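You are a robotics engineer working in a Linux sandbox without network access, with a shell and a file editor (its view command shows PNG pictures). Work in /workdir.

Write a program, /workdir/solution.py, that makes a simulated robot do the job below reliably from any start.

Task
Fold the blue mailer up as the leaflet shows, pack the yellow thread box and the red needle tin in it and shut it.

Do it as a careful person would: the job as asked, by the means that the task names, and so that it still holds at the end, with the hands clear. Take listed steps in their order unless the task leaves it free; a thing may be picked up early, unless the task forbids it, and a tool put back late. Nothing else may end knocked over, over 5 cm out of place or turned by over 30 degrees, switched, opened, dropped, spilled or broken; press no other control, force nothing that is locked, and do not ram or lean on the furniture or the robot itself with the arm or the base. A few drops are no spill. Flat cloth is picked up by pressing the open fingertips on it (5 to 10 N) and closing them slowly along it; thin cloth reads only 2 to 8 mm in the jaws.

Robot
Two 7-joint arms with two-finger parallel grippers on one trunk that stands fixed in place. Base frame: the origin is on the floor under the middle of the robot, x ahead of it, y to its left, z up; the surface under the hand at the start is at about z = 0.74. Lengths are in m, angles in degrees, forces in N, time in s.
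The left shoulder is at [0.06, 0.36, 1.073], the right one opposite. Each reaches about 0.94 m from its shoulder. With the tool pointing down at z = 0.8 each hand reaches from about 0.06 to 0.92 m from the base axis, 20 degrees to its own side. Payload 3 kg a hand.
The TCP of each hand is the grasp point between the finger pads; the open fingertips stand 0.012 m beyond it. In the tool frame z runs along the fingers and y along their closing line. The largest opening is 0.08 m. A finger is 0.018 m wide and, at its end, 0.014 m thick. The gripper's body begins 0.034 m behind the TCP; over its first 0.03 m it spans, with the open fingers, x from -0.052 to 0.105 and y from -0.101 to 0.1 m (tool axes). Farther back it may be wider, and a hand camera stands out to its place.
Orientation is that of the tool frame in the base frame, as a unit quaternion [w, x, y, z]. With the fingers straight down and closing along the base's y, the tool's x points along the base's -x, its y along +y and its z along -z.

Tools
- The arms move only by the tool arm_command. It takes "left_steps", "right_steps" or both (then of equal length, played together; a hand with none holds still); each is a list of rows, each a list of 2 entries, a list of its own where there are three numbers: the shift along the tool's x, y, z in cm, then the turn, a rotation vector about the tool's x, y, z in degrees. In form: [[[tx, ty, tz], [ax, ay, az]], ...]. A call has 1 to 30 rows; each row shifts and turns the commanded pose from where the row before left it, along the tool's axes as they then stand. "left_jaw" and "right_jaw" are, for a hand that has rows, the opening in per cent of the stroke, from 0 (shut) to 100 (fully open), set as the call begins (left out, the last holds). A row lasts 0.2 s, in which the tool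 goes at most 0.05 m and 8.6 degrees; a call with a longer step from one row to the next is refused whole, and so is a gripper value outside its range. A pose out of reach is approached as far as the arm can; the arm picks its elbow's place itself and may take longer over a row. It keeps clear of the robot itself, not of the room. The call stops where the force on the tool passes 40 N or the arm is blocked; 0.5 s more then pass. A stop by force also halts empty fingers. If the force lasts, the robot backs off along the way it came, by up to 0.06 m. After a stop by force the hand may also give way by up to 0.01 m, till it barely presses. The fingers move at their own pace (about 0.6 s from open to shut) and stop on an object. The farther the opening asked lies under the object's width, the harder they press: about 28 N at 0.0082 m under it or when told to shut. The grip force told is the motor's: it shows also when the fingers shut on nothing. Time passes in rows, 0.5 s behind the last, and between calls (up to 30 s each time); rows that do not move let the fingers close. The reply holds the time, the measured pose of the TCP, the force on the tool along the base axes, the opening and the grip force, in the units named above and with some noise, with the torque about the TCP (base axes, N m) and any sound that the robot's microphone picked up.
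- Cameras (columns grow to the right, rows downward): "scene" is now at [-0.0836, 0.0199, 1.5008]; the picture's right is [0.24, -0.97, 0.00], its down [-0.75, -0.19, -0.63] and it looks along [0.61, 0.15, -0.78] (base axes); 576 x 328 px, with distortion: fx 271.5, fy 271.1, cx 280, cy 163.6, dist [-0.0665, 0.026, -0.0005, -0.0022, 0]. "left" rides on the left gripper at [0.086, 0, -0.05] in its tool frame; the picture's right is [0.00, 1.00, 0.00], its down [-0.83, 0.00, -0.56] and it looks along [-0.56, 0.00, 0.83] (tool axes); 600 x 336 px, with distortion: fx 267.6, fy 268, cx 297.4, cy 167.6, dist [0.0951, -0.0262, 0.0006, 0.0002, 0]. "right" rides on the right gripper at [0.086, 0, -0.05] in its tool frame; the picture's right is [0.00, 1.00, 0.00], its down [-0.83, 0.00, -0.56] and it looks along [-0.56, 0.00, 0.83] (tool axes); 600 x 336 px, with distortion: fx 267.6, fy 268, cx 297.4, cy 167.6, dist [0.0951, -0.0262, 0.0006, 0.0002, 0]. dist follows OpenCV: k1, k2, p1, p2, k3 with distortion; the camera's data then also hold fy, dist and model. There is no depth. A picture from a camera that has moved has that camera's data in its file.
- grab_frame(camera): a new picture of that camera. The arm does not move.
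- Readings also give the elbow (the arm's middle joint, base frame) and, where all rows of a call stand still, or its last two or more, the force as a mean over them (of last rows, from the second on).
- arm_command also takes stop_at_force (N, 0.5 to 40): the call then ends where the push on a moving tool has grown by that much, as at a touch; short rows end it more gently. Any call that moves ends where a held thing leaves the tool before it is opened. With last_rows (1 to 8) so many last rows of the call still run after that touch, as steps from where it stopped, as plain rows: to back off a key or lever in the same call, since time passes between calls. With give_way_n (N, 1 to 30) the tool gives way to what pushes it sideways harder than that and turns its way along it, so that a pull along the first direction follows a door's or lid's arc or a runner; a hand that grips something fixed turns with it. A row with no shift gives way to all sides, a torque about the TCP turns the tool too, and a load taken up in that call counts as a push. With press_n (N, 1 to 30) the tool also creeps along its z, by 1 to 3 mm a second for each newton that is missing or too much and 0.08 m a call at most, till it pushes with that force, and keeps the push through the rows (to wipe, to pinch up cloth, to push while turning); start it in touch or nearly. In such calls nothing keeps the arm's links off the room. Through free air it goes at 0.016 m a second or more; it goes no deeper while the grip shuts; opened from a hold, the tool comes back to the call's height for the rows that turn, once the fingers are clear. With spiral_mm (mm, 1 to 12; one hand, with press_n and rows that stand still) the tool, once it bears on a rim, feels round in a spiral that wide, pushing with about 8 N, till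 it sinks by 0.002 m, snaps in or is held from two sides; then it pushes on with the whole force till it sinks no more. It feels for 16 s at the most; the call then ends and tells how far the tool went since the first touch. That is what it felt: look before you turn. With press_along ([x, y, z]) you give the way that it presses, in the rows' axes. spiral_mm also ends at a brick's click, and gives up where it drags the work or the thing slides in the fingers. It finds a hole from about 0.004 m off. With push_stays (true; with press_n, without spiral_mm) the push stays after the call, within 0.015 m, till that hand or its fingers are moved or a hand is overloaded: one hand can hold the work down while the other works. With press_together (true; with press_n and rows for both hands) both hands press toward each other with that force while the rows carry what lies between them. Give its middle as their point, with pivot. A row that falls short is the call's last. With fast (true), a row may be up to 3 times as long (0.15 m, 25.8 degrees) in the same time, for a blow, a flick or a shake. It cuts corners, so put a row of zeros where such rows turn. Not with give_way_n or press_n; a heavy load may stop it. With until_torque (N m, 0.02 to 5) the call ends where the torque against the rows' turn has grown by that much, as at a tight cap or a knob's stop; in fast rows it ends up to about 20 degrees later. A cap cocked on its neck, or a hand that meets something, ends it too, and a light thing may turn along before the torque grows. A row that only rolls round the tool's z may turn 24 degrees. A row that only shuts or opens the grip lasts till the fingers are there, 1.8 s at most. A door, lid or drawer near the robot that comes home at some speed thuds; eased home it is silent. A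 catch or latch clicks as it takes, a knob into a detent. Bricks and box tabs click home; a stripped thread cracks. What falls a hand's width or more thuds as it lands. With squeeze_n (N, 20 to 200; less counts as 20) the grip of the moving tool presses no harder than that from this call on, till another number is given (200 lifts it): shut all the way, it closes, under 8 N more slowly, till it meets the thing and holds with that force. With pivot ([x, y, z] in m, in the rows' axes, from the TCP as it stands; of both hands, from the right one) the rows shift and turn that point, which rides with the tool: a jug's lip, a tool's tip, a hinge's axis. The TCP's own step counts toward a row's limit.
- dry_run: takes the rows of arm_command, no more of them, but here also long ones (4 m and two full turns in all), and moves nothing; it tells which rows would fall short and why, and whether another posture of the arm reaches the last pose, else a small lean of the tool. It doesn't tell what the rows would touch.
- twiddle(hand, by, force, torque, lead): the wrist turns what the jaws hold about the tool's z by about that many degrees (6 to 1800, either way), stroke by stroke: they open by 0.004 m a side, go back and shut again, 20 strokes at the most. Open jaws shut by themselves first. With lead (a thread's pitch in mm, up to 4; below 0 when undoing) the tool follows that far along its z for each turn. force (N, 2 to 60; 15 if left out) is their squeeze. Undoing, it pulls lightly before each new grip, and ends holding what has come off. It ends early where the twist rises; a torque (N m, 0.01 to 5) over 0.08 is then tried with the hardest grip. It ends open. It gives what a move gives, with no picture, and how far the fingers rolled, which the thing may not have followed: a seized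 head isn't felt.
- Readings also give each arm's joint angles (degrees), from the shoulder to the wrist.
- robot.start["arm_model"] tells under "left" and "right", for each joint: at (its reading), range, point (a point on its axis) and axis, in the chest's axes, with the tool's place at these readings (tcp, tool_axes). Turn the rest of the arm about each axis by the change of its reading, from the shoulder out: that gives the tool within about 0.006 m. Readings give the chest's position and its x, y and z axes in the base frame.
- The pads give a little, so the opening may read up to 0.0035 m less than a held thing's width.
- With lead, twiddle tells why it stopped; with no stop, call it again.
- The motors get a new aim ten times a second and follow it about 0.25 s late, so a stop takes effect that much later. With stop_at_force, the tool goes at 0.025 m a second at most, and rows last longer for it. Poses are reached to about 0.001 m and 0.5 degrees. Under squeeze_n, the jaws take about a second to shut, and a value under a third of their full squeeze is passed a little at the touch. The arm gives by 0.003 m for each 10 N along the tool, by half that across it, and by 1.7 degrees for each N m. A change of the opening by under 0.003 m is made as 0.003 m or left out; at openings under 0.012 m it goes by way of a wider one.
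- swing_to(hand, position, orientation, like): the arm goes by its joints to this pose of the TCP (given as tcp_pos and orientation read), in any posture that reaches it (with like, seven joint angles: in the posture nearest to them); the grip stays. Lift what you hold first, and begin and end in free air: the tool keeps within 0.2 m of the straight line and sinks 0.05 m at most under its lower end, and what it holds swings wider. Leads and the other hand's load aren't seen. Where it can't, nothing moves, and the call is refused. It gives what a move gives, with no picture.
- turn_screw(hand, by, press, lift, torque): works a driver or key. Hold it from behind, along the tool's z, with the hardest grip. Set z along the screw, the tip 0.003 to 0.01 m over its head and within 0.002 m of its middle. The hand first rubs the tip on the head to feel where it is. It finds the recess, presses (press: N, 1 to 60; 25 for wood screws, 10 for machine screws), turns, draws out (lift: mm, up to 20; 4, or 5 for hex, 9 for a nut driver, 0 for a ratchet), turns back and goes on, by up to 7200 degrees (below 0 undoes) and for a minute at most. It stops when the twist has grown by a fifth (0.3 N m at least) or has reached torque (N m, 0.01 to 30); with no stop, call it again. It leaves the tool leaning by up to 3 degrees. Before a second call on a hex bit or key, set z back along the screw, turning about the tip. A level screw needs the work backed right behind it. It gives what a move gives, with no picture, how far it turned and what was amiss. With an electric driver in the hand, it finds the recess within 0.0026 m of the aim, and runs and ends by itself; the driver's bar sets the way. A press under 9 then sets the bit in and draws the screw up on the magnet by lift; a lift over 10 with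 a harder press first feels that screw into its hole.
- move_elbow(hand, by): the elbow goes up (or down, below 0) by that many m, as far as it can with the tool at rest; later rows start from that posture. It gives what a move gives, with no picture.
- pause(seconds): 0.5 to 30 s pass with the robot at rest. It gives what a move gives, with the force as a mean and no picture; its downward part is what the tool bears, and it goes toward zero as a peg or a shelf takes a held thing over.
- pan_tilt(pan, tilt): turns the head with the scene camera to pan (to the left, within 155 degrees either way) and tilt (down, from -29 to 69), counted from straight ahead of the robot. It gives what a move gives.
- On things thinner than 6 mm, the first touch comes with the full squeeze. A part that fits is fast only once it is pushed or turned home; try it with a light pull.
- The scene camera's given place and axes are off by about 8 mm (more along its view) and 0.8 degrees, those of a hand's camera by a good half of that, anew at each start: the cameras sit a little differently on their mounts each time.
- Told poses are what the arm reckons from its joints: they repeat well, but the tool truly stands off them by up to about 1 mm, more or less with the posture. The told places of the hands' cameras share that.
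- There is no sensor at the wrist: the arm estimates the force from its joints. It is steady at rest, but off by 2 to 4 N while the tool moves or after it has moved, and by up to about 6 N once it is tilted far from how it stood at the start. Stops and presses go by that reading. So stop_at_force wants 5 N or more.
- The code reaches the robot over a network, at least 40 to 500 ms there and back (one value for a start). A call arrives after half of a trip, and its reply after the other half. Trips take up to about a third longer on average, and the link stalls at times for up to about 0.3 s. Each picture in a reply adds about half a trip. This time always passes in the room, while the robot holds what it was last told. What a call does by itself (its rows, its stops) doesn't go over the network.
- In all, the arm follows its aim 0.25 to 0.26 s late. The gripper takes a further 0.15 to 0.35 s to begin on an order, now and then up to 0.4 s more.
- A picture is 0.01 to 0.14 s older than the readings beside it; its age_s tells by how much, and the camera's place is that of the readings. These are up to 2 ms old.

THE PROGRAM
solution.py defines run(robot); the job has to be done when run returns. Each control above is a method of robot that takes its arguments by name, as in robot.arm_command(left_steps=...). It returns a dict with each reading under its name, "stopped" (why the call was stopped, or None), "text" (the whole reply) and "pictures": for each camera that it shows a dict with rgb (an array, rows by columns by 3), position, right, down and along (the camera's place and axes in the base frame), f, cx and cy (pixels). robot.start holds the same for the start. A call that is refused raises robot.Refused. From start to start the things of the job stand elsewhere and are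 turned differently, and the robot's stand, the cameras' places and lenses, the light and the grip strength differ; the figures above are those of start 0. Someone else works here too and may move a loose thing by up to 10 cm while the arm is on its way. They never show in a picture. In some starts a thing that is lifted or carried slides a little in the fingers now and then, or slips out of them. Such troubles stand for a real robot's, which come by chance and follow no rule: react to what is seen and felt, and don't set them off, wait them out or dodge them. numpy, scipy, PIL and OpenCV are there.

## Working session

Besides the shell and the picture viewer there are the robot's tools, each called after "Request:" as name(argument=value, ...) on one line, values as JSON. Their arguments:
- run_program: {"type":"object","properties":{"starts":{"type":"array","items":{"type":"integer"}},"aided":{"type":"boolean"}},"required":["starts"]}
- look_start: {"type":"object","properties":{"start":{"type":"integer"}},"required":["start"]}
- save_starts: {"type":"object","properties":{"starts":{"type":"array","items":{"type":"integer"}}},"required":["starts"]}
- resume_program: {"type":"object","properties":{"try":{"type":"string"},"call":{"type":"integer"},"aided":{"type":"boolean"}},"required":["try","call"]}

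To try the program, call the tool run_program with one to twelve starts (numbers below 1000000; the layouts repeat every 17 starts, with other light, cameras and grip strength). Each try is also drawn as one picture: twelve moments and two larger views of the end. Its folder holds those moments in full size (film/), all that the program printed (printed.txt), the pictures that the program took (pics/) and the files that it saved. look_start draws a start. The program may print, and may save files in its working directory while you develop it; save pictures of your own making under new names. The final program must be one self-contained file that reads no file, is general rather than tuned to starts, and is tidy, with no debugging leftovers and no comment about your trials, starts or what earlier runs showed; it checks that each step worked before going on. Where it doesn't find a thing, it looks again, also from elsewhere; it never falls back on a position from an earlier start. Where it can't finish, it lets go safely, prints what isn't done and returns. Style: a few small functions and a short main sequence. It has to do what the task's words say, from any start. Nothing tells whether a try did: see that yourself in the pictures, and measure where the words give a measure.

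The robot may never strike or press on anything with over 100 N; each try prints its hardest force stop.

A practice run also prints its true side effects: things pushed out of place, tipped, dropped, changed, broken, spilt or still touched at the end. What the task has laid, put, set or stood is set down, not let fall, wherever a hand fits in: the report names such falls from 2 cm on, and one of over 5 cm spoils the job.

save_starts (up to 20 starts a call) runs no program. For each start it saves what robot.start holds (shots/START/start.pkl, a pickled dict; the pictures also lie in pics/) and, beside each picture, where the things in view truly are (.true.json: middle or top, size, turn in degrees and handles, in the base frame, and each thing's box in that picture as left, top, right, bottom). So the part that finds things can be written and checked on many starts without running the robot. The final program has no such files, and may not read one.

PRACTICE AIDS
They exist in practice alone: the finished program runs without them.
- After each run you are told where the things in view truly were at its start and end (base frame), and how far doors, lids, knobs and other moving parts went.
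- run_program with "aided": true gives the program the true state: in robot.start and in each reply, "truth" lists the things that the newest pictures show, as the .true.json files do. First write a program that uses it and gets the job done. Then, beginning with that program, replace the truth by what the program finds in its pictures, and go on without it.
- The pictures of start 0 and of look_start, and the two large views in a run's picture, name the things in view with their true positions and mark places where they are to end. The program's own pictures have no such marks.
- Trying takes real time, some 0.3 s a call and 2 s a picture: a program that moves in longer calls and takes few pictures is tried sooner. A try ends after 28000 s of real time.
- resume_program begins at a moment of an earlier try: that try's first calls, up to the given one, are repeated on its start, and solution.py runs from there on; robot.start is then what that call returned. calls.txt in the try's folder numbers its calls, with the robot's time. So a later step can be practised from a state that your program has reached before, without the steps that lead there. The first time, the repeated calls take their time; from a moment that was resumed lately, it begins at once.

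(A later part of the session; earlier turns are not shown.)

```bash
cd /workdir && cut -c1-200 runs/068*/log.txt; tail -3 runs/068*/printed.txt | cut -c1-200
```

```text
  3 TRUE look  
as is [  18.   42.   16.  106.   67.   30. -122.] [ 310.  260. 1250.] [-44, -46, -27] [-29, -26, -2] [6, 4, 38]
down [  -4.   50.   40.  109.   39.   17. -107.] [ 340.  330. 1230.] [-9, -16, 3] [46, 49, 33] [46, 54, 38]
down [-14.  57.  49. 111.  11.  12. -88.] [ 360.  370. 1200.] [51, 49, 33] [51, 49, 33] [51, 59, 43]
down [-20.  63.  52. 111. -11.  12. -72.] [ 370.  400. 1170.] [51, 49, 33] [51, 49, 33] [51, 59, 38]
down [-24.  69.  56. 110. -31.  15. -58.] [ 370.  420. 1140.] [51, 49, 33] [51, 49, 33] [51, 59, 38]
[  16.   41.   16.  108.   68.   30. -124.] time_s: 567.0
[  16.   41.   16.  108.   68.   30. -124.] time_s: 567.9
[  16.   41.   16.  108.   68.   30. -124.] time_s: 568.8
```

```bash
cd /workdir
ls runs/066_start4/*.pkl | xargs -n1 basename | sed 's/.pkl//' | xargs; cat > view.py <<'E'
import sys,glob,pickle,cv2,numpy as np
def load(run,pat): return [(f,pickle.load(open(f,'rb'))) for f in sorted(glob.glob(f'/workdir/runs/{run}*/{pat}.pkl'))]
def sheet(ims,cols,sc=1,names=None):
    o=[]
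    for i,im in enumerate(ims):
        im=cv2.resize(im,(int(600*sc),int(336*sc)),interpolation=cv2.INTER_AREA if sc<1 else cv2.INTER_CUBIC)
        if names: cv2.putText(im,names[i],(4,14),0,0.45,(0,0,255),1)
        o.append(im)
    while len(o)%cols: o.append(np.zeros_like(o[0]))
    cv2.imwrite('/workdir/pics/a.png',np.vstack([np.hstack(o[i:i+cols]) for i in range(0,len(o),cols)]))
if __name__=='__main__':
    ims=[];names=[]
    for a in sys.argv[3:]:
        run,pat,cams=a.split(':')
        for f,d in load(run,pat):
            for c in d['pics']:
                if c[0] in cams: ims.append(d['pics'][c]['rgb'][...,::-1].copy()); names.append(f.split('start')[1][:-4]+' '+c)
    sheet(ims,int(sys.argv[1]),float(sys.argv[2]),names)
E
python3 view.py 4 0.6 "066_start4:*cal*:lr" "066_start4:*atD:slr" "066_start4:*overfront:slr" "066_start4:*overtuck:slr" "066_start4:*shut:slr" "066_start4:*wing:r"
```

```text
v003_look v007_cal1 v011_cal2 v015_overhold v040_overhold v057_atD v061_overhold v075_look v079_overfront v084_look v091_ear v097_ear v109_raised v134_look v152_look v156_overfront v161_look v168_ear v174_ear v186_raised v215_look v217_item v219_item v221_item v227_carried v232_placed v235_item v237_item v239_item v245_carried v250_placed v254_look v258_overrim v272_wing v278_overrim v293_wing v300_look v304_overtuck v325_look v359_shut
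```

View /workdir/pics/a.png

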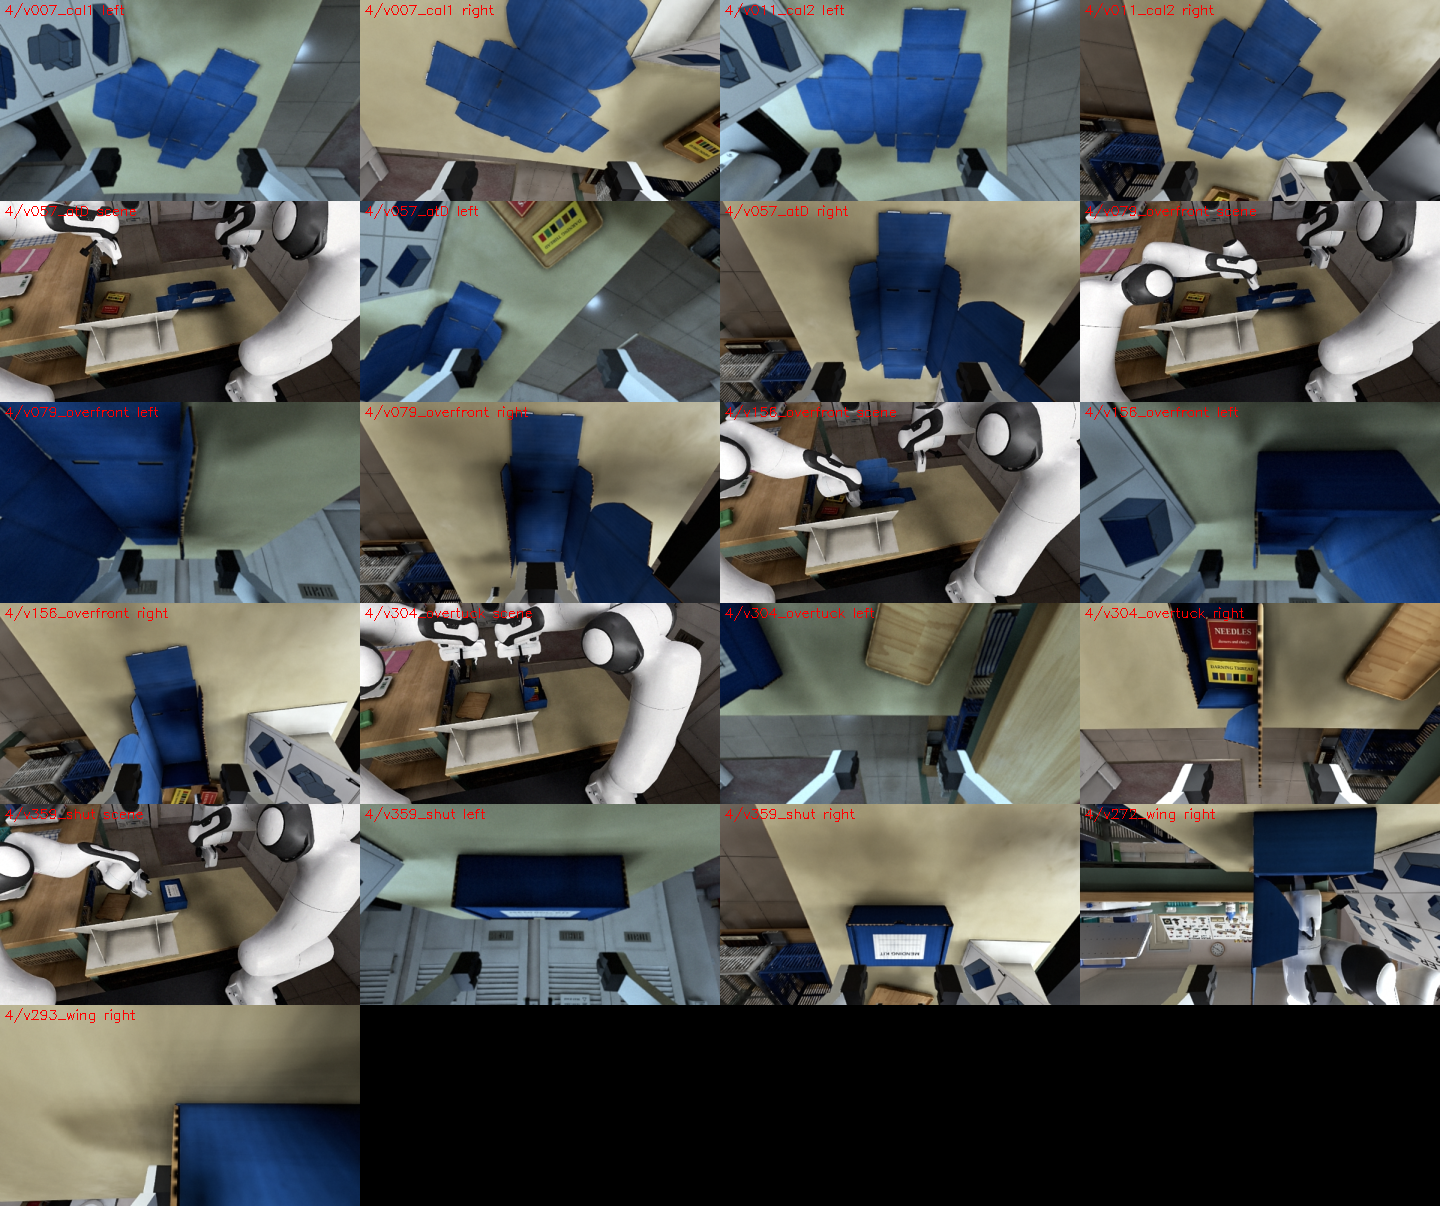

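```bash
cd /workdir; ls; wc -l core.py stages.py whole.py devlog.py fake.py model.py check.py view.py dev.py; cat core.py
```

```text
check.py
clear.py
core.py
dev.py
devlog.py
exp.py
exp2.py
exp_back.py
exp_close.py
exp_pack.py
exp_side.py
fake.py
joints.txt
lg.sh
lib.py
lib0.py
lib1.py
log.txt
main_explore.py
model.py
pics
runs
scan1.py
scan2.py
scan3.py
scan4.py
sheet.py
shots
solution.py
stages.py
stages_old.py
stages_v2.py
stages_v3.py
stages_v4.py
start0
tools_show.py
trace.py
view.py
whole.py
  198 core.py
  471 stages.py
  106 whole.py
   42 devlog.py
   69 fake.py
   71 model.py
   12 check.py
   18 view.py
   38 dev.py
 1025 total
import re

import numpy as np
import cv2
from scipy.spatial.transform import Rotation

HANDS = ("left", "right")
TABLE = 740.0                      # lengths are in mm and angles in degrees throughout
FINGERTIP = 12.0                   # how far the fingertips stand beyond the TCP
CAMERA_FROM = {"left": -85.0, "right": 60.0}   # the wrist turns the camera from this azimuth on


def turn(axis, degrees):
    return Rotation.from_rotvec(np.radians(degrees) * np.array(axis, float)).as_matrix()


def spin(degrees):
    return turn((0, 0, 1), degrees)


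def cos(degrees):
    return np.cos(np.radians(degrees))


def sin(degrees):
    return np.sin(np.radians(degrees))


def tool(camera, lean=0.0, toward=0.0):
    """Fingers down, the camera at one azimuth, the wrist leaning toward another."""
    return turn((-sin(toward), cos(toward), 0), lean) @ spin(camera) @ np.diag([1.0, -1.0, -1.0])


def lean_and_roll(hand, axes):
    """Splits an orientation into a lean vector and a camera azimuth within the wrist's range."""
    axis = np.cross((0, 0, -1), axes[:, 2])
    lean = axis * np.degrees(np.arctan2(np.linalg.norm(axis), -axes[2, 2])) / max(np.linalg.norm(axis), 1e-9)
    x = turn(lean, -1) @ axes[:, 0]
    roll = (np.degrees(np.arctan2(x[1], x[0])) - CAMERA_FROM[hand]) % 360 + CAMERA_FROM[hand]
    return np.array([lean[0], lean[1], roll])


class Trouble(Exception):
    """A step did not go as planned."""


class Frame:
    """A place on the table with a heading."""

    def __init__(self, x=0.0, y=0.0, yaw=0.0):
        self.x, self.y, self.yaw = x, y, yaw
        self.origin, self.axes = np.array([x, y, TABLE]), spin(yaw)

    def world(self, points):
        return np.asarray(points, float) @ self.axes.T + self.origin

    def local(self, points):
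        return (np.asarray(points, float) - self.origin) @ self.axes

    def pose(self, tip, axes):
        return self.world(tip), self.axes @ axes

    def tipped(self, u, degrees):
        """The same frame with its front raised about the line across the table at u."""
        frame = Frame(self.x, self.y, self.yaw)
        frame.axes = self.axes @ turn((0, -1, 0), degrees)
        frame.origin = self.world((u, 0, 0)) - u * frame.axes[:, 0]
        return frame


class Arms:
    """Moves the fingertips through poses (point, axes) given in the base frame."""

    def __init__(self, robot):
        self.robot, self.state, self.heard = robot, robot.start, ""
        self.aim = {hand: self.measured(hand) for hand in HANDS}

    def measured(self, hand):
        w, x, y, z = self.state[hand + "_orientation"]
        axes = Rotation.from_quat([x, y, z, w]).as_matrix()
        return 1000 * np.array(self.state[hand + "_tcp_pos"]) + FINGERTIP * axes[:, 2], axes

    def sync(self, *hands):
        self.aim.update({hand: self.measured(hand) for hand in hands})

    def force(self, hand):
        return np.array(self.state[hand + "_wrist_force"])

    def gap(self, hand):
        return 1000 * self.state[hand + "_finger_gap"]

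    def waypoints(self, ways, step):
        """Cuts the hands' ways into rows of equal number."""
        now = {h: np.r_[self.aim[h][0], lean_and_roll(h, self.aim[h][1])] for h in ways}
        rows = {h: [] for h in ways}
        for i in range(max(map(len, ways.values()))):
            goal = {h: way[min(i, len(way) - 1)] for h, way in ways.items()}
            goal = {h: np.r_[tip, lean_and_roll(h, axes)] for h, (tip, axes) in goal.items()}
            change = [goal[h] - now[h] for h in ways]
            count = max(max(np.linalg.norm(d[:3]) / step, np.linalg.norm(d[3:]) / min(7.5, step)) for d in change)
            for h in ways:
                for q in np.linspace(now[h], goal[h], int(count) + 2)[1:]:
                    rows[h].append((q[:3], turn((q[3], q[4], 0), 1) @ tool(q[5])))
            now = goal
        return rows

    def move(self, step=45.0, jaws=None, loose=False, holding=False, **ways):
        """Plays the ways of one or both hands; step is mm a row. False if a stop that was asked for came."""
        options = {key: ways.pop(key) for key in list(ways) if key not in HANDS}
        options.update({hand + "_jaw": gap / 0.8 for hand, gap in (jaws or {}).items()})
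        rows, first = self.waypoints(ways, step), 0
        while first < len(next(iter(rows.values()))):
            steps = {hand + "_steps": [self.row(hand, pose) for pose in poses[first:first + 30]]
                     for hand, poses in rows.items()}
            self.state = self.robot.arm_command(**steps, **options)
            self.heard += self.state.get("heard") or ""
            stopped = self.state["stopped"]
            off = max(np.linalg.norm(self.measured(hand)[0] - self.aim[hand][0]) for hand in rows)
            if stopped:
                self.sync(*HANDS)
            if stopped and "left the tool" in stopped and not holding:
                first += max(1, int(re.search(r"row (\d+)", stopped)[1]) - 1)
            elif stopped and "stop_at_force" in options:
                return False
            elif stopped or off > 14 and not loose and "press_n" not in options:
                self.sync(*HANDS)
                raise Trouble(stopped or "a hand fell %.0f mm short" % off)
            else:
                first += 30
        return True

    def row(self, hand, pose):
        (tip, axes), (new_tip, new_axes) = self.aim[hand], pose
        self.aim[hand] = pose
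        shift = new_tip - FINGERTIP * new_axes[:, 2] - tip + FINGERTIP * axes[:, 2]
        return [(shift @ axes / 10).tolist(), np.degrees(Rotation.from_matrix(axes.T @ new_axes).as_rotvec()).tolist()]

    def go(self, hand, way, step=45.0, gap=None, **options):
        return self.move(step, None if gap is None else {hand: gap}, **{hand: way}, **options)

    def grip(self, hand, gap):
        self.go(hand, [self.aim[hand]] * 6, gap=gap)
        return self.gap(hand)

    def shifted(self, hand, by):
        return self.aim[hand][0] + by, self.aim[hand][1]

    def at_height(self, hand, height):
        tip, axes = self.aim[hand]
        return np.array([tip[0], tip[1], TABLE + height]), axes


# ---------------------------------------------------------------- the mailer's die-cut shape
# Mailer frame: u toward the front wall, v across, z up from the table.

def both_halves(half):
    return half + [(u, -v) for u, v in half[::-1]]


def panels():
    """name: (parent, a point on the crease, the way out from it, outline), parents first."""
    notch = [(123.5 - 10.5 * sin(a), 10.5 * cos(a)) for a in (0, 30, 60)]
    corner = [(-282 - 18 * sin(a), 64 + 18 * cos(a)) for a in (0, 30, 60, 90)]
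    shape = {
        "base": (None, (0, 0), (1, 0), both_halves([(-61.5, 98), (61.5, 98)])),
        "front": ("base", (61.5, 0), (1, 0), both_halves([(61.5, 95), (123.5, 95)] + notch)),
        "back": ("base", (-61.5, 0), (-1, 0), both_halves([(-61.5, 95), (-124.6, 95)])),
        "lid": ("back", (-124.6, 0), (-1, 0), both_halves([(-124.6, 87), (-244, 87)])),
        "tuck": ("lid", (-244, 0), (-1, 0), both_halves([(-244, 82)] + corner)),
    }
    ear = [(64, 95), (64.5, 148), (67, 151.5), (106, 151.5), (119, 127), (121.5, 95)]
    wing = [(-126, 87), (-126.5, 92), (-133, 106), (-142, 116), (-157, 127), (-178, 140), (-218.5, 140), (-237, 87)]
    sides = {
        "front ear": ("front", 95, ear),
        "back ear": ("back", 95, [(-u - 0.5, v) for u, v in ear]),
        "wing": ("lid", 87, wing),
        "outer": ("base", 98.2, [(-62.5, 98.2), (-62.5, 161.3), (62.5, 161.3), (62.5, 98.2)]),
        "top": ("outer", 161.3, [(-58.5, 161.3), (-58.5, 168), (58.5, 168), (58.5, 161.3)]),
        "inner": ("top", 168, [(-58.5, 168), (-57, 229), (57, 229), (58.5, 168)]),
    }
    for name, (parent, crease, outline) in sides.items():
        for side in (1, -1):
            shape[name, side] = ((parent, side) if parent in sides else parent, (0, side * crease), (0, side),
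                                 [(u, side * v) for u, v in outline])
    return shape


PANELS = panels()


def placed_panels(angles):
    """name: (axes, offset) that take a panel from the flat blank to where these folds put it."""
    placed = {None: (np.eye(3), np.zeros(3))}
    for name, (parent, point, out, _) in PANELS.items():
        crease, fold = np.array([*point, 1.5]), turn((out[1], -out[0], 0), angles.get(name, 0.0))
        axes, offset = placed[parent]
        placed[name] = axes @ fold, offset + axes @ (crease - fold @ crease)
    return placed
```

```bash
cd /workdir; cat stages.py
```

```text
THICK = 13.5                       # a fingertip along the closing line; it is 18 wide
HALF = 9.0


def stage(arms, name, box=None, angles=None, skip=()):
    r = arms.robot
    log('==', name)
    if box is not None:
        r.frame = box
    if type(r.r).__name__ == 'Fake':
        r.r.stage = name
        if angles is not None:
            r.r.set_box(box, angles, skip)
        else:
            r.r.box = None


def sweep(start, end, step=5.0):
    return np.linspace(start, end, int(abs(end - start) / step) + 2)


def travel(arms, height, jaws=None, **goals):
    """Straight up to a height, across, and down to the goal."""
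    ways = {}
    for hand, (tip, axes) in goals.items():
        top = max(height + TABLE, tip[2])
        ways[hand] = [arms.at_height(hand, max(height, arms.aim[hand][0][2] - TABLE)), (np.r_[tip[:2], top], axes), (tip, axes)]
    return arms.move(jaws=jaws, **ways)


def watch(box, hand, camera=None, out=170, height=230):
    """A place from which a hand's camera has the whole mailer in view."""
    camera = camera or {"left": 90, "right": 270}[hand]
    return box.origin + (out * cos(camera), out * sin(camera), height), tool(camera)


def feel(arms, hand, pose, force=6, step=1.5):
    """Creeps toward a pose until something is touched; tells whether it was."""
    return not arms.go(hand, [pose], step=step, stop_at_force=force)


def press_down(arms, hand, way, force, **options):
    arms.go(hand, way, press_n=force, press_along=(way[0][1].T @ (0, 0, -1)).tolist(), **options)


def hold_down(arms, box, u, v, axes, gap=80, hand="left", force=20):
    travel(arms, 150, {hand: gap}, **{hand: box.pose((u, v, 12), axes)})
    arms.robot.true('scene', 'left', 'right', tag='overhold')
    feel(arms, hand, box.pose((u, v, 1), axes), step=1.0)
    press_down(arms, hand, [arms.aim[hand]] * 7, force, push_stays=True)


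def drag_near(arms, box, goal):
    """The right fingertips press on the flat blank and pull it toward a place."""
    hold_down(arms, box, -65, -10, tool(270, 5, 270), hand="right", force=12)
    press_down(arms, "right", [arms.shifted("right", 1.35 * (goal.origin - box.origin))], 12, step=6)
    lift_off(arms, "right", (0, 0, 30))
    arms.go("right", [watch(goal, 'right')])


def lift_off(arms, hand, by):
    arms.sync(hand)
    arms.go(hand, [arms.shifted(hand, by)], loose=True)
    arms.sync(hand)


class Crease:
    """Poses of the right fingertips in the plane across a crease: r outward from it, z up."""

    def __init__(self, box, point, outward, camera):
        self.box, self.point, self.outward, self.camera = box, np.array([*point, 0.0]), outward, camera
        self.out = np.array([cos(outward), sin(outward), 0])

    def at(self, r, z, lean=0.0, lead=THICK, roll=0.0):
        """The pose that puts at (r, z) the fingertip corner lying lead inward of the hand's middle."""
        axes = turn(np.cross((0, 0, 1), self.out), lean) @ turn(self.out, 3) @ tool(self.camera + roll)
        return self.box.pose(self.point + (r + lead * cos(lean)) * self.out + (0, 0, z - lead * sin(lean)), axes)

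    def kick_up(self, arms, reach):
        """Lifts a flat flap by friction on its edge, far enough that it stays off the table."""
        travel(arms, 60, {"right": 0}, right=self.at(reach + 8, 7))
        if feel(arms, "right", self.at(reach + 8, -3)):
            self.point[2] = arms.measured("right")[0][2] - TABLE
        if feel(arms, "right", self.at(reach - 7, -0.5), force=7):
            self.point += self.out * ((arms.measured("right")[0] - self.at(reach, 0)[0]) @ self.box.axes @ self.out)
        log('edge', self.point)
        arms.go("right", [self.at(reach - 5, -1)], step=2)
        way = [self.at((reach - 1) * cos(a) - 4.5, (reach - 1) * sin(a) - 1) for a in sweep(0, 48, 4)]
        arms.go("right", way, step=6)
        arms.robot.true()

    def push_over(self, arms, angle):
        """Takes a flap that stands a little off the table on the fingers' side and pushes it round."""
        way = [self.at(r, z, lean) for r, z, lean in ((56, 10, 5), (50, 22, 8), (41, 32, 11), (22, 44, 8))]
        arms.go("right", way + [self.at(*on_face(50, a)) for a in sweep(90, angle)], step=7)


def on_face(r, angle):
    """A point on the outer face of a panel that stands at this angle."""
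    return r * cos(angle) + 1.5 * sin(angle), 1.5 + r * sin(angle) - 1.5 * cos(angle)


GRIP_V = -55


def on_wall(box, swing=0.0, lean=0.0):
    """The right hand on the front wall while the base is swung up about the back crease."""
    tip = np.array([-61.5 + 123 * cos(swing) - 31 * sin(lean), GRIP_V, 1.5 + 123 * sin(swing) + 31 * cos(lean)])
    return box.pose(tip, tool(270, lean, 180))


def raise_front(arms, box, lean):
    hold_down(arms, box, -45, 50, tool(135, lean, 135))
    crease = Crease(box, (61.5, -45), 0, 270)
    crease.kick_up(arms, 62)
    arms.go("right", [crease.at(66, 47), crease.at(66, 9, 3)], step=20)
    arms.robot.true()
    crease.push_over(arms, 122)
    arms.robot.true()
    arms.go("right", [crease.at(10, 66), crease.at(30, 80)], step=20)
    arms.robot.true()
    tip, axes = on_wall(box)
    arms.go("right", [(tip + box.axes @ (12, 0, 50), axes)] * 3 + [(tip + box.axes @ (12, 0, 0), axes)], gap=80)
    arms.go("right", [(tip, axes)] * 6, gap=0)
    lift_off(arms, 'left', (0, 0, 45))
    return arms.gap("right") > 1.2


def slide(arms, box, *goals):
    way = []
    for goal in goals:
        way += [on_wall(Frame(*p)) for p in np.linspace((box.x, box.y, box.yaw), (goal.x, goal.y, goal.yaw), 2 + int(abs(goal.yaw - box.yaw) / 7))]
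        box = goal
    arms.go("right", way, step=20)


def raise_back(arms, box, away):
    hold_down(arms, box, -170, 60, tool(120, 20, 120))
    swung = lambda a, b: [on_wall(box, s, np.clip(s - 100, 0, 30)) for s in sweep(a, b)]
    arms.go("right", swung(0, 108), step=12); arms.robot.true()
    lift_off(arms, 'left', box.axes @ (-25, 10, 45))
    arms.go('left', [box.pose((-112, 260, 310), tool(120)), away])
    arms.go("right", swung(108, 141), step=8); arms.robot.pause(seconds=15); arms.robot.true()
    arms.go("right", swung(141, 0), step=14); arms.robot.true()


def overfold_front(arms, box):
    """Presses the front wall far over, so that it afterwards stands upright by itself."""
    hold_down(arms, box, 15, 195, tool(90, 20, 90), 56)
    crease = Crease(box, (61.5, 45), 0, 270)
    arms.go("right", [crease.at(70, 85)])
    arms.go("right", [crease.at(70, 85)] * 3 + [crease.at(70, 10, 3)], gap=0, step=20)
    arms.robot.true()
    crease.push_over(arms, 153)
    arms.robot.pause(seconds=15)
    arms.robot.true()
    arms.go("right", [crease.at(*on_face(50, 120)), crease.at(10, 60), crease.at(30, 90), watch(box, 'right')], step=30)
    lift_off(arms, "left", (0, 0, 45))
    arms.robot.true()


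def on_front(box, side, up=0.0, out=0.0):
    """The left hand on the front wall, at the end away from the side that is worked on."""
    v, z, lean = (78, 36, 26) if side < 0 else (62, 33, 22)
    return box.pose((61.5 + out, -side * (v + 0.4 * up), z + up), tool(-side * 90, lean, -side * 90))


def hold_front(arms, box, side, out=0.0):
    travel(arms, 150, {"left": 50}, left=on_front(box, side, 60, out))
    arms.robot.true('scene', 'left', 'right', tag='overfront')
    arms.go("left", [on_front(box, side, 0, out)], step=15)
    arms.go("left", [on_front(box, side)] * 6, gap=0)
    return arms.gap("left")


def fork(box, side, u, w, z, lean=58):
    """The right hand reaching in from beside the box; w counts outward from the walls' ends."""
    return box.pose((u, side * (95 + w), z), tool(-side * 90, lean, side * 90))


def tip_up(arms, box, side, pivot, start, end):
    arms.go("left", [on_front(box.tipped(pivot, a), side) for a in sweep(start, end, 3)], step=20)


def fold_ear(arms, box, side, end, gap, wall):
    """Folds in the ear of the front (1) or back (-1) wall."""
    first = -25 if end > 0 else -14
    def at(a):
        r = np.interp(a, (0, 70, 110, 155), (42, 42, 34, 27))
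        z = np.interp(a, (100, 140), (28, 19))
        hinge = 61.5 + (z + 6) / np.tan(np.radians(wall))
        finger = end * (hinge - r * sin(a) + 1.5 * cos(a) - np.interp(a, (75, 105), (-THICK / 2, THICK / 2)))
        return fork(box, side, finger + (gap + THICK) / 2, r * cos(a) + 1.5 * sin(a) + 4.8, z)
    (tip, axes), away = at(first), box.axes @ (0, side * 40, 0)
    arms.go("right", [(tip + away, axes), (tip, axes)], gap=gap, step=30)
    arms.go("right", [at(a) for a in sweep(first, 152, 8)] + [at(152)] * 10, step=9)
    arms.robot.true()
    arms.go("right", [at(120), (at(100)[0] + 2 * away, axes)], step=20)
    arms.robot.true('right', tag='ear')


def fold_ears(arms, box, side, A):
    stage(arms, 'to ears%d' % side, box, A)
    travel(arms, 150, {"right": 80}, right=fork(box, side, 130, 100, 50))
    stage(arms, 'fe%d' % side, box, A, [('front ear', side)])
    fold_ear(arms, box, side, 1, 80, 90)
    A['front ear', side] = 85
    stage(arms, 'be%d' % side, box, A, [('back ear', side)])
    fold_ear(arms, box, side, -1, 56 + 31 / np.tan(np.radians(A['back'])), A['back'])
    A['back ear', side] = 85


def raise_side(arms, box, side, A):
    """The left hand tips the box so that the right can get under the side flap and push it upright."""
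    stage(arms, 'under%d' % side, box, A, [(n, side) for n in ('outer', 'top', 'inner')])
    arms.go("right", [fork(box, side, 80, 150, 40, 45), fork(box, side, 80, 150, 10, 45)], gap=80, step=30)
    tip_up(arms, box, side, -61.5, 0, 17)
    arms.go("right", [fork(box, side, 80, 125, 10, 45), fork(box, side, 80, 115, 25, 55)], step=10)
    tip_up(arms, box, side, -61.5, 17, 0)
    arms.robot.true()
    at = lambda a, r: fork(box, side, 80, on_face(r, a)[0] + 8, on_face(r, a)[1] - 7.6)
    arms.go("right", [at(a, np.interp(a, (17, 60), (110, 88))) for a in sweep(17, 60)], step=10)
    arms.go("right", [at(a, 88) for a in sweep(60, 95)] + [at(95, 88)] * 8, step=8)
    arms.robot.true()
    arms.go("right", [at(60, 88), fork(box, side, 80, 140, 50)], step=20)
    arms.robot.true('scene', 'left', 'right', tag='raised')


def on_side(box, side, w=0.0, z=22.0, lean=14.0, u=38.0):
    """A hand astride a side wall."""
    return box.pose((u, side * (95 + w), z), tool(0, lean, 0))


def prop_lid(arms, box):
    """The left hand leaves the front wall and pushes the lid upright by its wing."""
    arms.grip('left', 40)
    axes = tool(90, 15, 50)
    top = lambda b, up=-22: box.pose((-61.5 + 38 - 167 * cos(b), 108, 167 * sin(b) + up), axes)
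    arms.go('left', [on_front(box, -1, 60), box.pose((30, 130, 210), axes), top(64, 45), top(64)], gap=80, step=45)
    arms.robot.true()
    arms.go('left', [top(x) for x in sweep(64, 93)], step=14); arms.robot.true()


def attempt(arms, way, **options):
    try:
        arms.go("right", way, **options)
    except Trouble:
        pass


def over_rim(box, side, z=30.0, tilt=0.0):
    return box.pose((15, side * (95 + 9 * sin(tilt)), z), turn((1, 0, 0), side * tilt) @ tool(0))


def click_home(arms, box, side):
    """Pinches the rolled wall and presses its rim with the palm till the tabs click into their slots."""
    at = lambda z, tilt=0.0: over_rim(box, side, z, tilt)
    arms.heard = ""
    for _ in range(3):
        arms.grip("right", 13)
        arms.sync("right")
        arms.go("right", [at(27)], step=5)
        feel(arms, "right", at(15), step=1.0)
        rim = arms.aim["right"][0][2] - TABLE
        arms.grip("right", 0); arms.robot.true()
        arms.go("right", [at(rim - 3, 4), at(rim - 3, 8)], step=2); arms.robot.true()
        arms.go("right", [at(rim - 4, 8)] * 3 + [at(rim + 2, 6), at(rim + 2), at(rim - 8)], gap=15, step=2); arms.robot.true()
        arms.go("right", [at(30)], step=4)
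        if "click" in arms.heard:
            return
    raise Trouble("the tabs did not click home")


def curl_side(arms, box, side, A):
    """Curls the side flap over the ears with one finger."""
    stage(arms, 'curl%d' % side, box, A, [(n, side) for n in ('outer', 'top', 'inner')])
    at = lambda w, z: on_side(box, side, w + 46.5, z, 20)
    arms.go("right", [fork(box, side, 38, 170, 110, 30), at(125, 113), at(125, 65)], gap=66, step=30)
    arms.go("right", [at(w, z) for w, z in [(85, 77), (50, 95), (15, 105), (-10, 107), (-35, 102), (-50, 91), (-58, 76)]], step=10)
    arms.robot.true()
    if side < 0:
        stage(arms, 'prop', box)
        prop_lid(arms, box)


def roll_side(arms, box, side, A, away):
    A['back'] = 88
    stage(arms, 'roll%d' % side, box, A, [(n, side) for n in ('outer', 'top', 'inner')])
    at = lambda w, z: on_side(box, side, w, z)
    arms.go("right", [at(-11.5, 62), at(-9.5, 50), at(-7.5, 42)], step=6); arms.robot.true()
    arms.grip('left', 80 if side < 0 else 40)
    arms.go('left', [arms.shifted('left', (0, 30, 70)), away])
    arms.go("right", [at(-8, 33)], step=4, gap=46)
    arms.go("right", [at(-3, 26.5)], step=3, gap=28); arms.robot.true()
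    attempt(arms, [at(0, 26.5)] * 7 + [at(0, 40)], gap=0, step=2); arms.robot.true()
    attempt(arms, [at(0, 26.5)], step=3); arms.robot.true()
    for n in ('outer', 'top', 'inner'):
        A[n, side] = 90


def carry(arms, hand, grasp, box, *goals):
    way = []
    for goal in goals:
        way += [grasp(Frame(*p)) for p in np.linspace((box.x, box.y, box.yaw), (goal.x, goal.y, goal.yaw), 2 + int(abs(goal.yaw - box.yaw) / 7))]
        box = goal
    arms.go(hand, way, step=20)


def on_rim(box, side, z=36.0, w=0.0):
    return on_side(box, side, w, z, *((4, 25) if side < 0 else (14, 38)))


def hold_side(arms, hand, box, side):
    travel(arms, 130, {hand: 40}, **{hand: on_rim(box, side, 80)})
    arms.robot.true('scene', 'left', 'right', tag='overrim')
    arms.go(hand, [on_rim(box, side)], step=15)
    return arms.grip(hand, 0)


def leave_side(arms, hand, box, side, out=130):
    arms.grip(hand, 40)
    arms.sync(hand)
    arms.go(hand, [arms.at_height(hand, 90), on_rim(box, side, 140, out)])


def put_in(arms, find, height, width, box, side):
    """The left hand takes a thing across its width and lays it in the box."""
    stage(arms, 'pick%d' % side, box, {**FOLDED})
    grasp = lambda item, up=0: item.pose((0, 0, height - 10 + up), tool(0, 4, 0))
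    item = find()
    travel(arms, 150, {"left": 80}, left=grasp(item, 110))
    item = find()
    arms.go("left", [grasp(item, 35)], step=25)
    item = find()
    arms.go("left", [grasp(item, 35), grasp(item)], step=8)
    arms.go("left", [grasp(item)] * 8, gap=0, squeeze_n=20)
    log('held', arms.gap("left"))
    stage(arms, 'place%d' % side, box, {**FOLDED})
    place = lambda z, u=-2, v=side * 38: box.pose((u, v, z), tool(0, 4, 0))
    arms.go("left", [arms.at_height("left", 120), place(120, 20, -280), place(120, 20), place(90)])
    arms.robot.true('scene', 'left', 'right', tag='carried')
    arms.go("left", [place(24)], step=12)
    arms.go("left", [place(24)] * 5, gap=width + 10, squeeze_n=200)
    arms.go("left", [place(90), place(130, 20)])
    arms.robot.true('left', 'right', tag='placed')
    arms.go("left", [place(130, 20, -280)])
    for k in ('yellow thread box', 'red needle tin'):
        if k in getattr(arms.robot, 'things', {}) and type(arms.robot.r).__name__ != 'Fake':
            t = arms.robot.things[k]; log(k, box.local(1000 * np.array(t['centre'])), t['yaw'] - box.yaw, t.get('tilt'))


FOLDED = {'front': 90, 'back': 90, **{(n, s): 90 for s in (1, -1) for n in ('front ear', 'back ear', 'outer', 'top', 'inner')}}
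WING_LEAN = 60


def fold_wing(arms, hand, box, side, A):
    """One finger pushes the wing round; then the jaws press it nearly flat on the lid."""
    stage(arms, 'wing%d' % side, box, A, [('wing', side)])
    reach = lambda u, v: box.pose((u, side * v, 135), tool(side * 90, WING_LEAN, side * 90))
    def at(a, out=0.0):
        r = np.interp(a, (60, 135), (40, 36))
        finger = -61.5 + r * sin(a) - 1.5 * cos(a) + np.interp(a, (75, 105), (-THICK / 2, THICK / 2))
        return reach(finger - (56 + THICK) / 2, 87 + r * cos(a) + 1.5 * sin(a) + HALF * cos(WING_LEAN) + out)
    travel(arms, 140, {hand: 56}, **{hand: at(-20, 50)})
    arms.go(hand, [at(-20)], step=30)
    arms.go(hand, [at(a) for a in sweep(-20, 45, 8)], step=9); arms.robot.true()
    arms.go(hand, [at(a) for a in sweep(45, 135, 8)], step=9); arms.robot.true()
    arms.go(hand, [reach(-56, 65)] * 20, gap=14); arms.robot.true()
    arms.go(hand, [at(135)] * 3 + [at(100), at(95, 90)], gap=56, step=20); arms.robot.true('scene', 'left', 'right', tag='wing')
    A['wing', side] = 86


LID = 119.4
LOOSE = ['lid', 'tuck', ('wing', 1), ('wing', -1)]


def along(length, angle, off=0.0):
    """(u, z) along a panel that leans forward by this angle, off outside its middle plane."""
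    return np.array([length * sin(angle) - off * cos(angle), length * cos(angle) + off * sin(angle)])


def on_lid(length, lid, off=0.0):
    return (-61.5, 64.6) + along(length, lid, off)


def crease_tuck(arms, box, A):
    """Grips the tuck and bends it against the lid, which leans back so that the table bears the load."""
    def at(lid, tuck, out=18.0):
        u, z = on_lid(LID, lid) + along(out, lid + tuck)
        return box.pose((u, 0, z), tool(270, lid + tuck, 0))
    stage(arms, 'crease', box, A, LOOSE)
    travel(arms, 280, {"right": 60}, right=at(0, 0, 80))
    arms.robot.true('scene', 'left', 'right', tag='overtuck')
    arms.go("right", [at(0, 0)], step=15)
    log('tuck', arms.grip("right", 0))
    for a, b in ((0, 30), (30, 60), (60, 90), (90, 114)):
        arms.go("right", [at(-min(0.6 * t, 24), t) for t in sweep(a, b, 4)], step=8); arms.robot.true()
    arms.robot.pause(seconds=8)
    arms.go("right", [at(lid, 90 - lid) for lid in sweep(-24, 20, 4)], step=10); arms.robot.true()
    arms.grip("right", 50); arms.robot.true()
    arms.go("right", [at(20, 70, 75), (at(20, 70, 75)[0] + (0, 0, 90), at(20, 30)[1])], step=25); arms.robot.true()


def astride(box, lid, tuck, reach=38.0):
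    """The pose and opening that put one fingertip on the lid and one on the tuck."""
    back, front = on_lid(LID - reach, lid, 1.5), on_lid(LID, lid) + along(reach, lid + tuck, 1.5)
    u, z = (back + front) / 2
    return box.pose((u, 0, z), tool(270, lid + tuck / 2 - 90, 0)), np.linalg.norm(front - back)


def back_up(arms, box, A):
    """The left hand's open fingers stand against the back wall and square the box up."""
    A['lid'] = 10
    stage(arms, 'backstop', box, A)
    at = lambda u: box.pose((u - 1.5 - HALF * cos(43), 0, 53), tool(180, 43, 180))
    travel(arms, 150, {"left": 80}, left=at(-100))
    arms.go("left", [at(-70)], step=10)
    arms.go("left", [at(-57.5)], step=3)
    return Frame(*box.world((1.5, 0, 0))[:2], box.yaw)


def tuck_in(arms, box, A):
    stage(arms, 'push', box, A, LOOSE)
    def on_tuck(lid, tuck):
        u, z = on_lid(LID, lid) + along(40, lid + tuck, 1.5)
        lean = np.interp(tuck, (45, 80), (22, 0))
        return box.pose((u - 35 * cos(lean), 0, z + 35 * sin(lean)), tool(270, lean, 0))
    travel(arms, 250, {"right": 70}, right=on_tuck(6, 42))
    for lid, tuck in ((10, 62), (15, 78), (21, 92), (27, 106)):
        arms.go("right", [on_tuck(lid, tuck)], step=5); arms.robot.true()
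    stage(arms, 'bend', box, A, LOOSE)
    pose, gap = astride(box, 30, 119)
    arms.go("right", [pose] * 2, step=5, gap=gap); arms.robot.true()
    arms.go("right", [astride(box, lid, 119)[0] for lid in sweep(30, 68, 4)], step=7, gap=gap); arms.robot.true()
    def on_top(lid, lean):
        u, z = on_lid(LID - 38, lid, 1.5)
        return box.pose((u + gap / 2 * cos(lean), 0, z - gap / 2 * sin(lean)), tool(270, lean, 0))
    arms.go("right", [on_top(71, 29), on_top(74, 21)], step=4); arms.robot.true()
    arms.go("left", [arms.shifted("left", box.axes @ (-60, 0, 60))])
    stage(arms, 'shut', box)
    arms.go("right", [on_top(78, 10)], step=4); arms.robot.true()
    arms.go("right", [on_top(85, 3)], step=4); arms.robot.true()
    feel(arms, "right", on_top(96, 3), force=15); arms.robot.true()
    arms.robot.pause(seconds=15)
    arms.go("right", [arms.at_height("right", 150)], step=15); arms.robot.true()
    arms.go("right", [watch(box, "right")]); arms.robot.pause(seconds=10); arms.robot.true('scene', 'left', 'right', tag='shut')


def begin(robot):
    robot = Spy(robot)
    arms = Arms(robot)
    fake = type(robot.r).__name__ == 'Fake'

    def look(guess=None, tag='look'):
        if fake:
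            m = robot.r.T['blue mailer']
            return guess or Frame(m['centre'][0] * 1000, m['centre'][1] * 1000, m['yaw'] - 90)
        return robot.true('scene', 'left', 'right', tag=tag) or guess
    box = look()
    L = 1000 * np.array(robot.r.L[0] if fake else robot.things.get('mailer leaflet', {'centre': [.328, .241, 0]})['centre'])
    return robot, arms, look, box, L




def run(robot):
    try:
        experiment(robot)
    except Trouble as trouble:
        log('TROUBLE', trouble)
```

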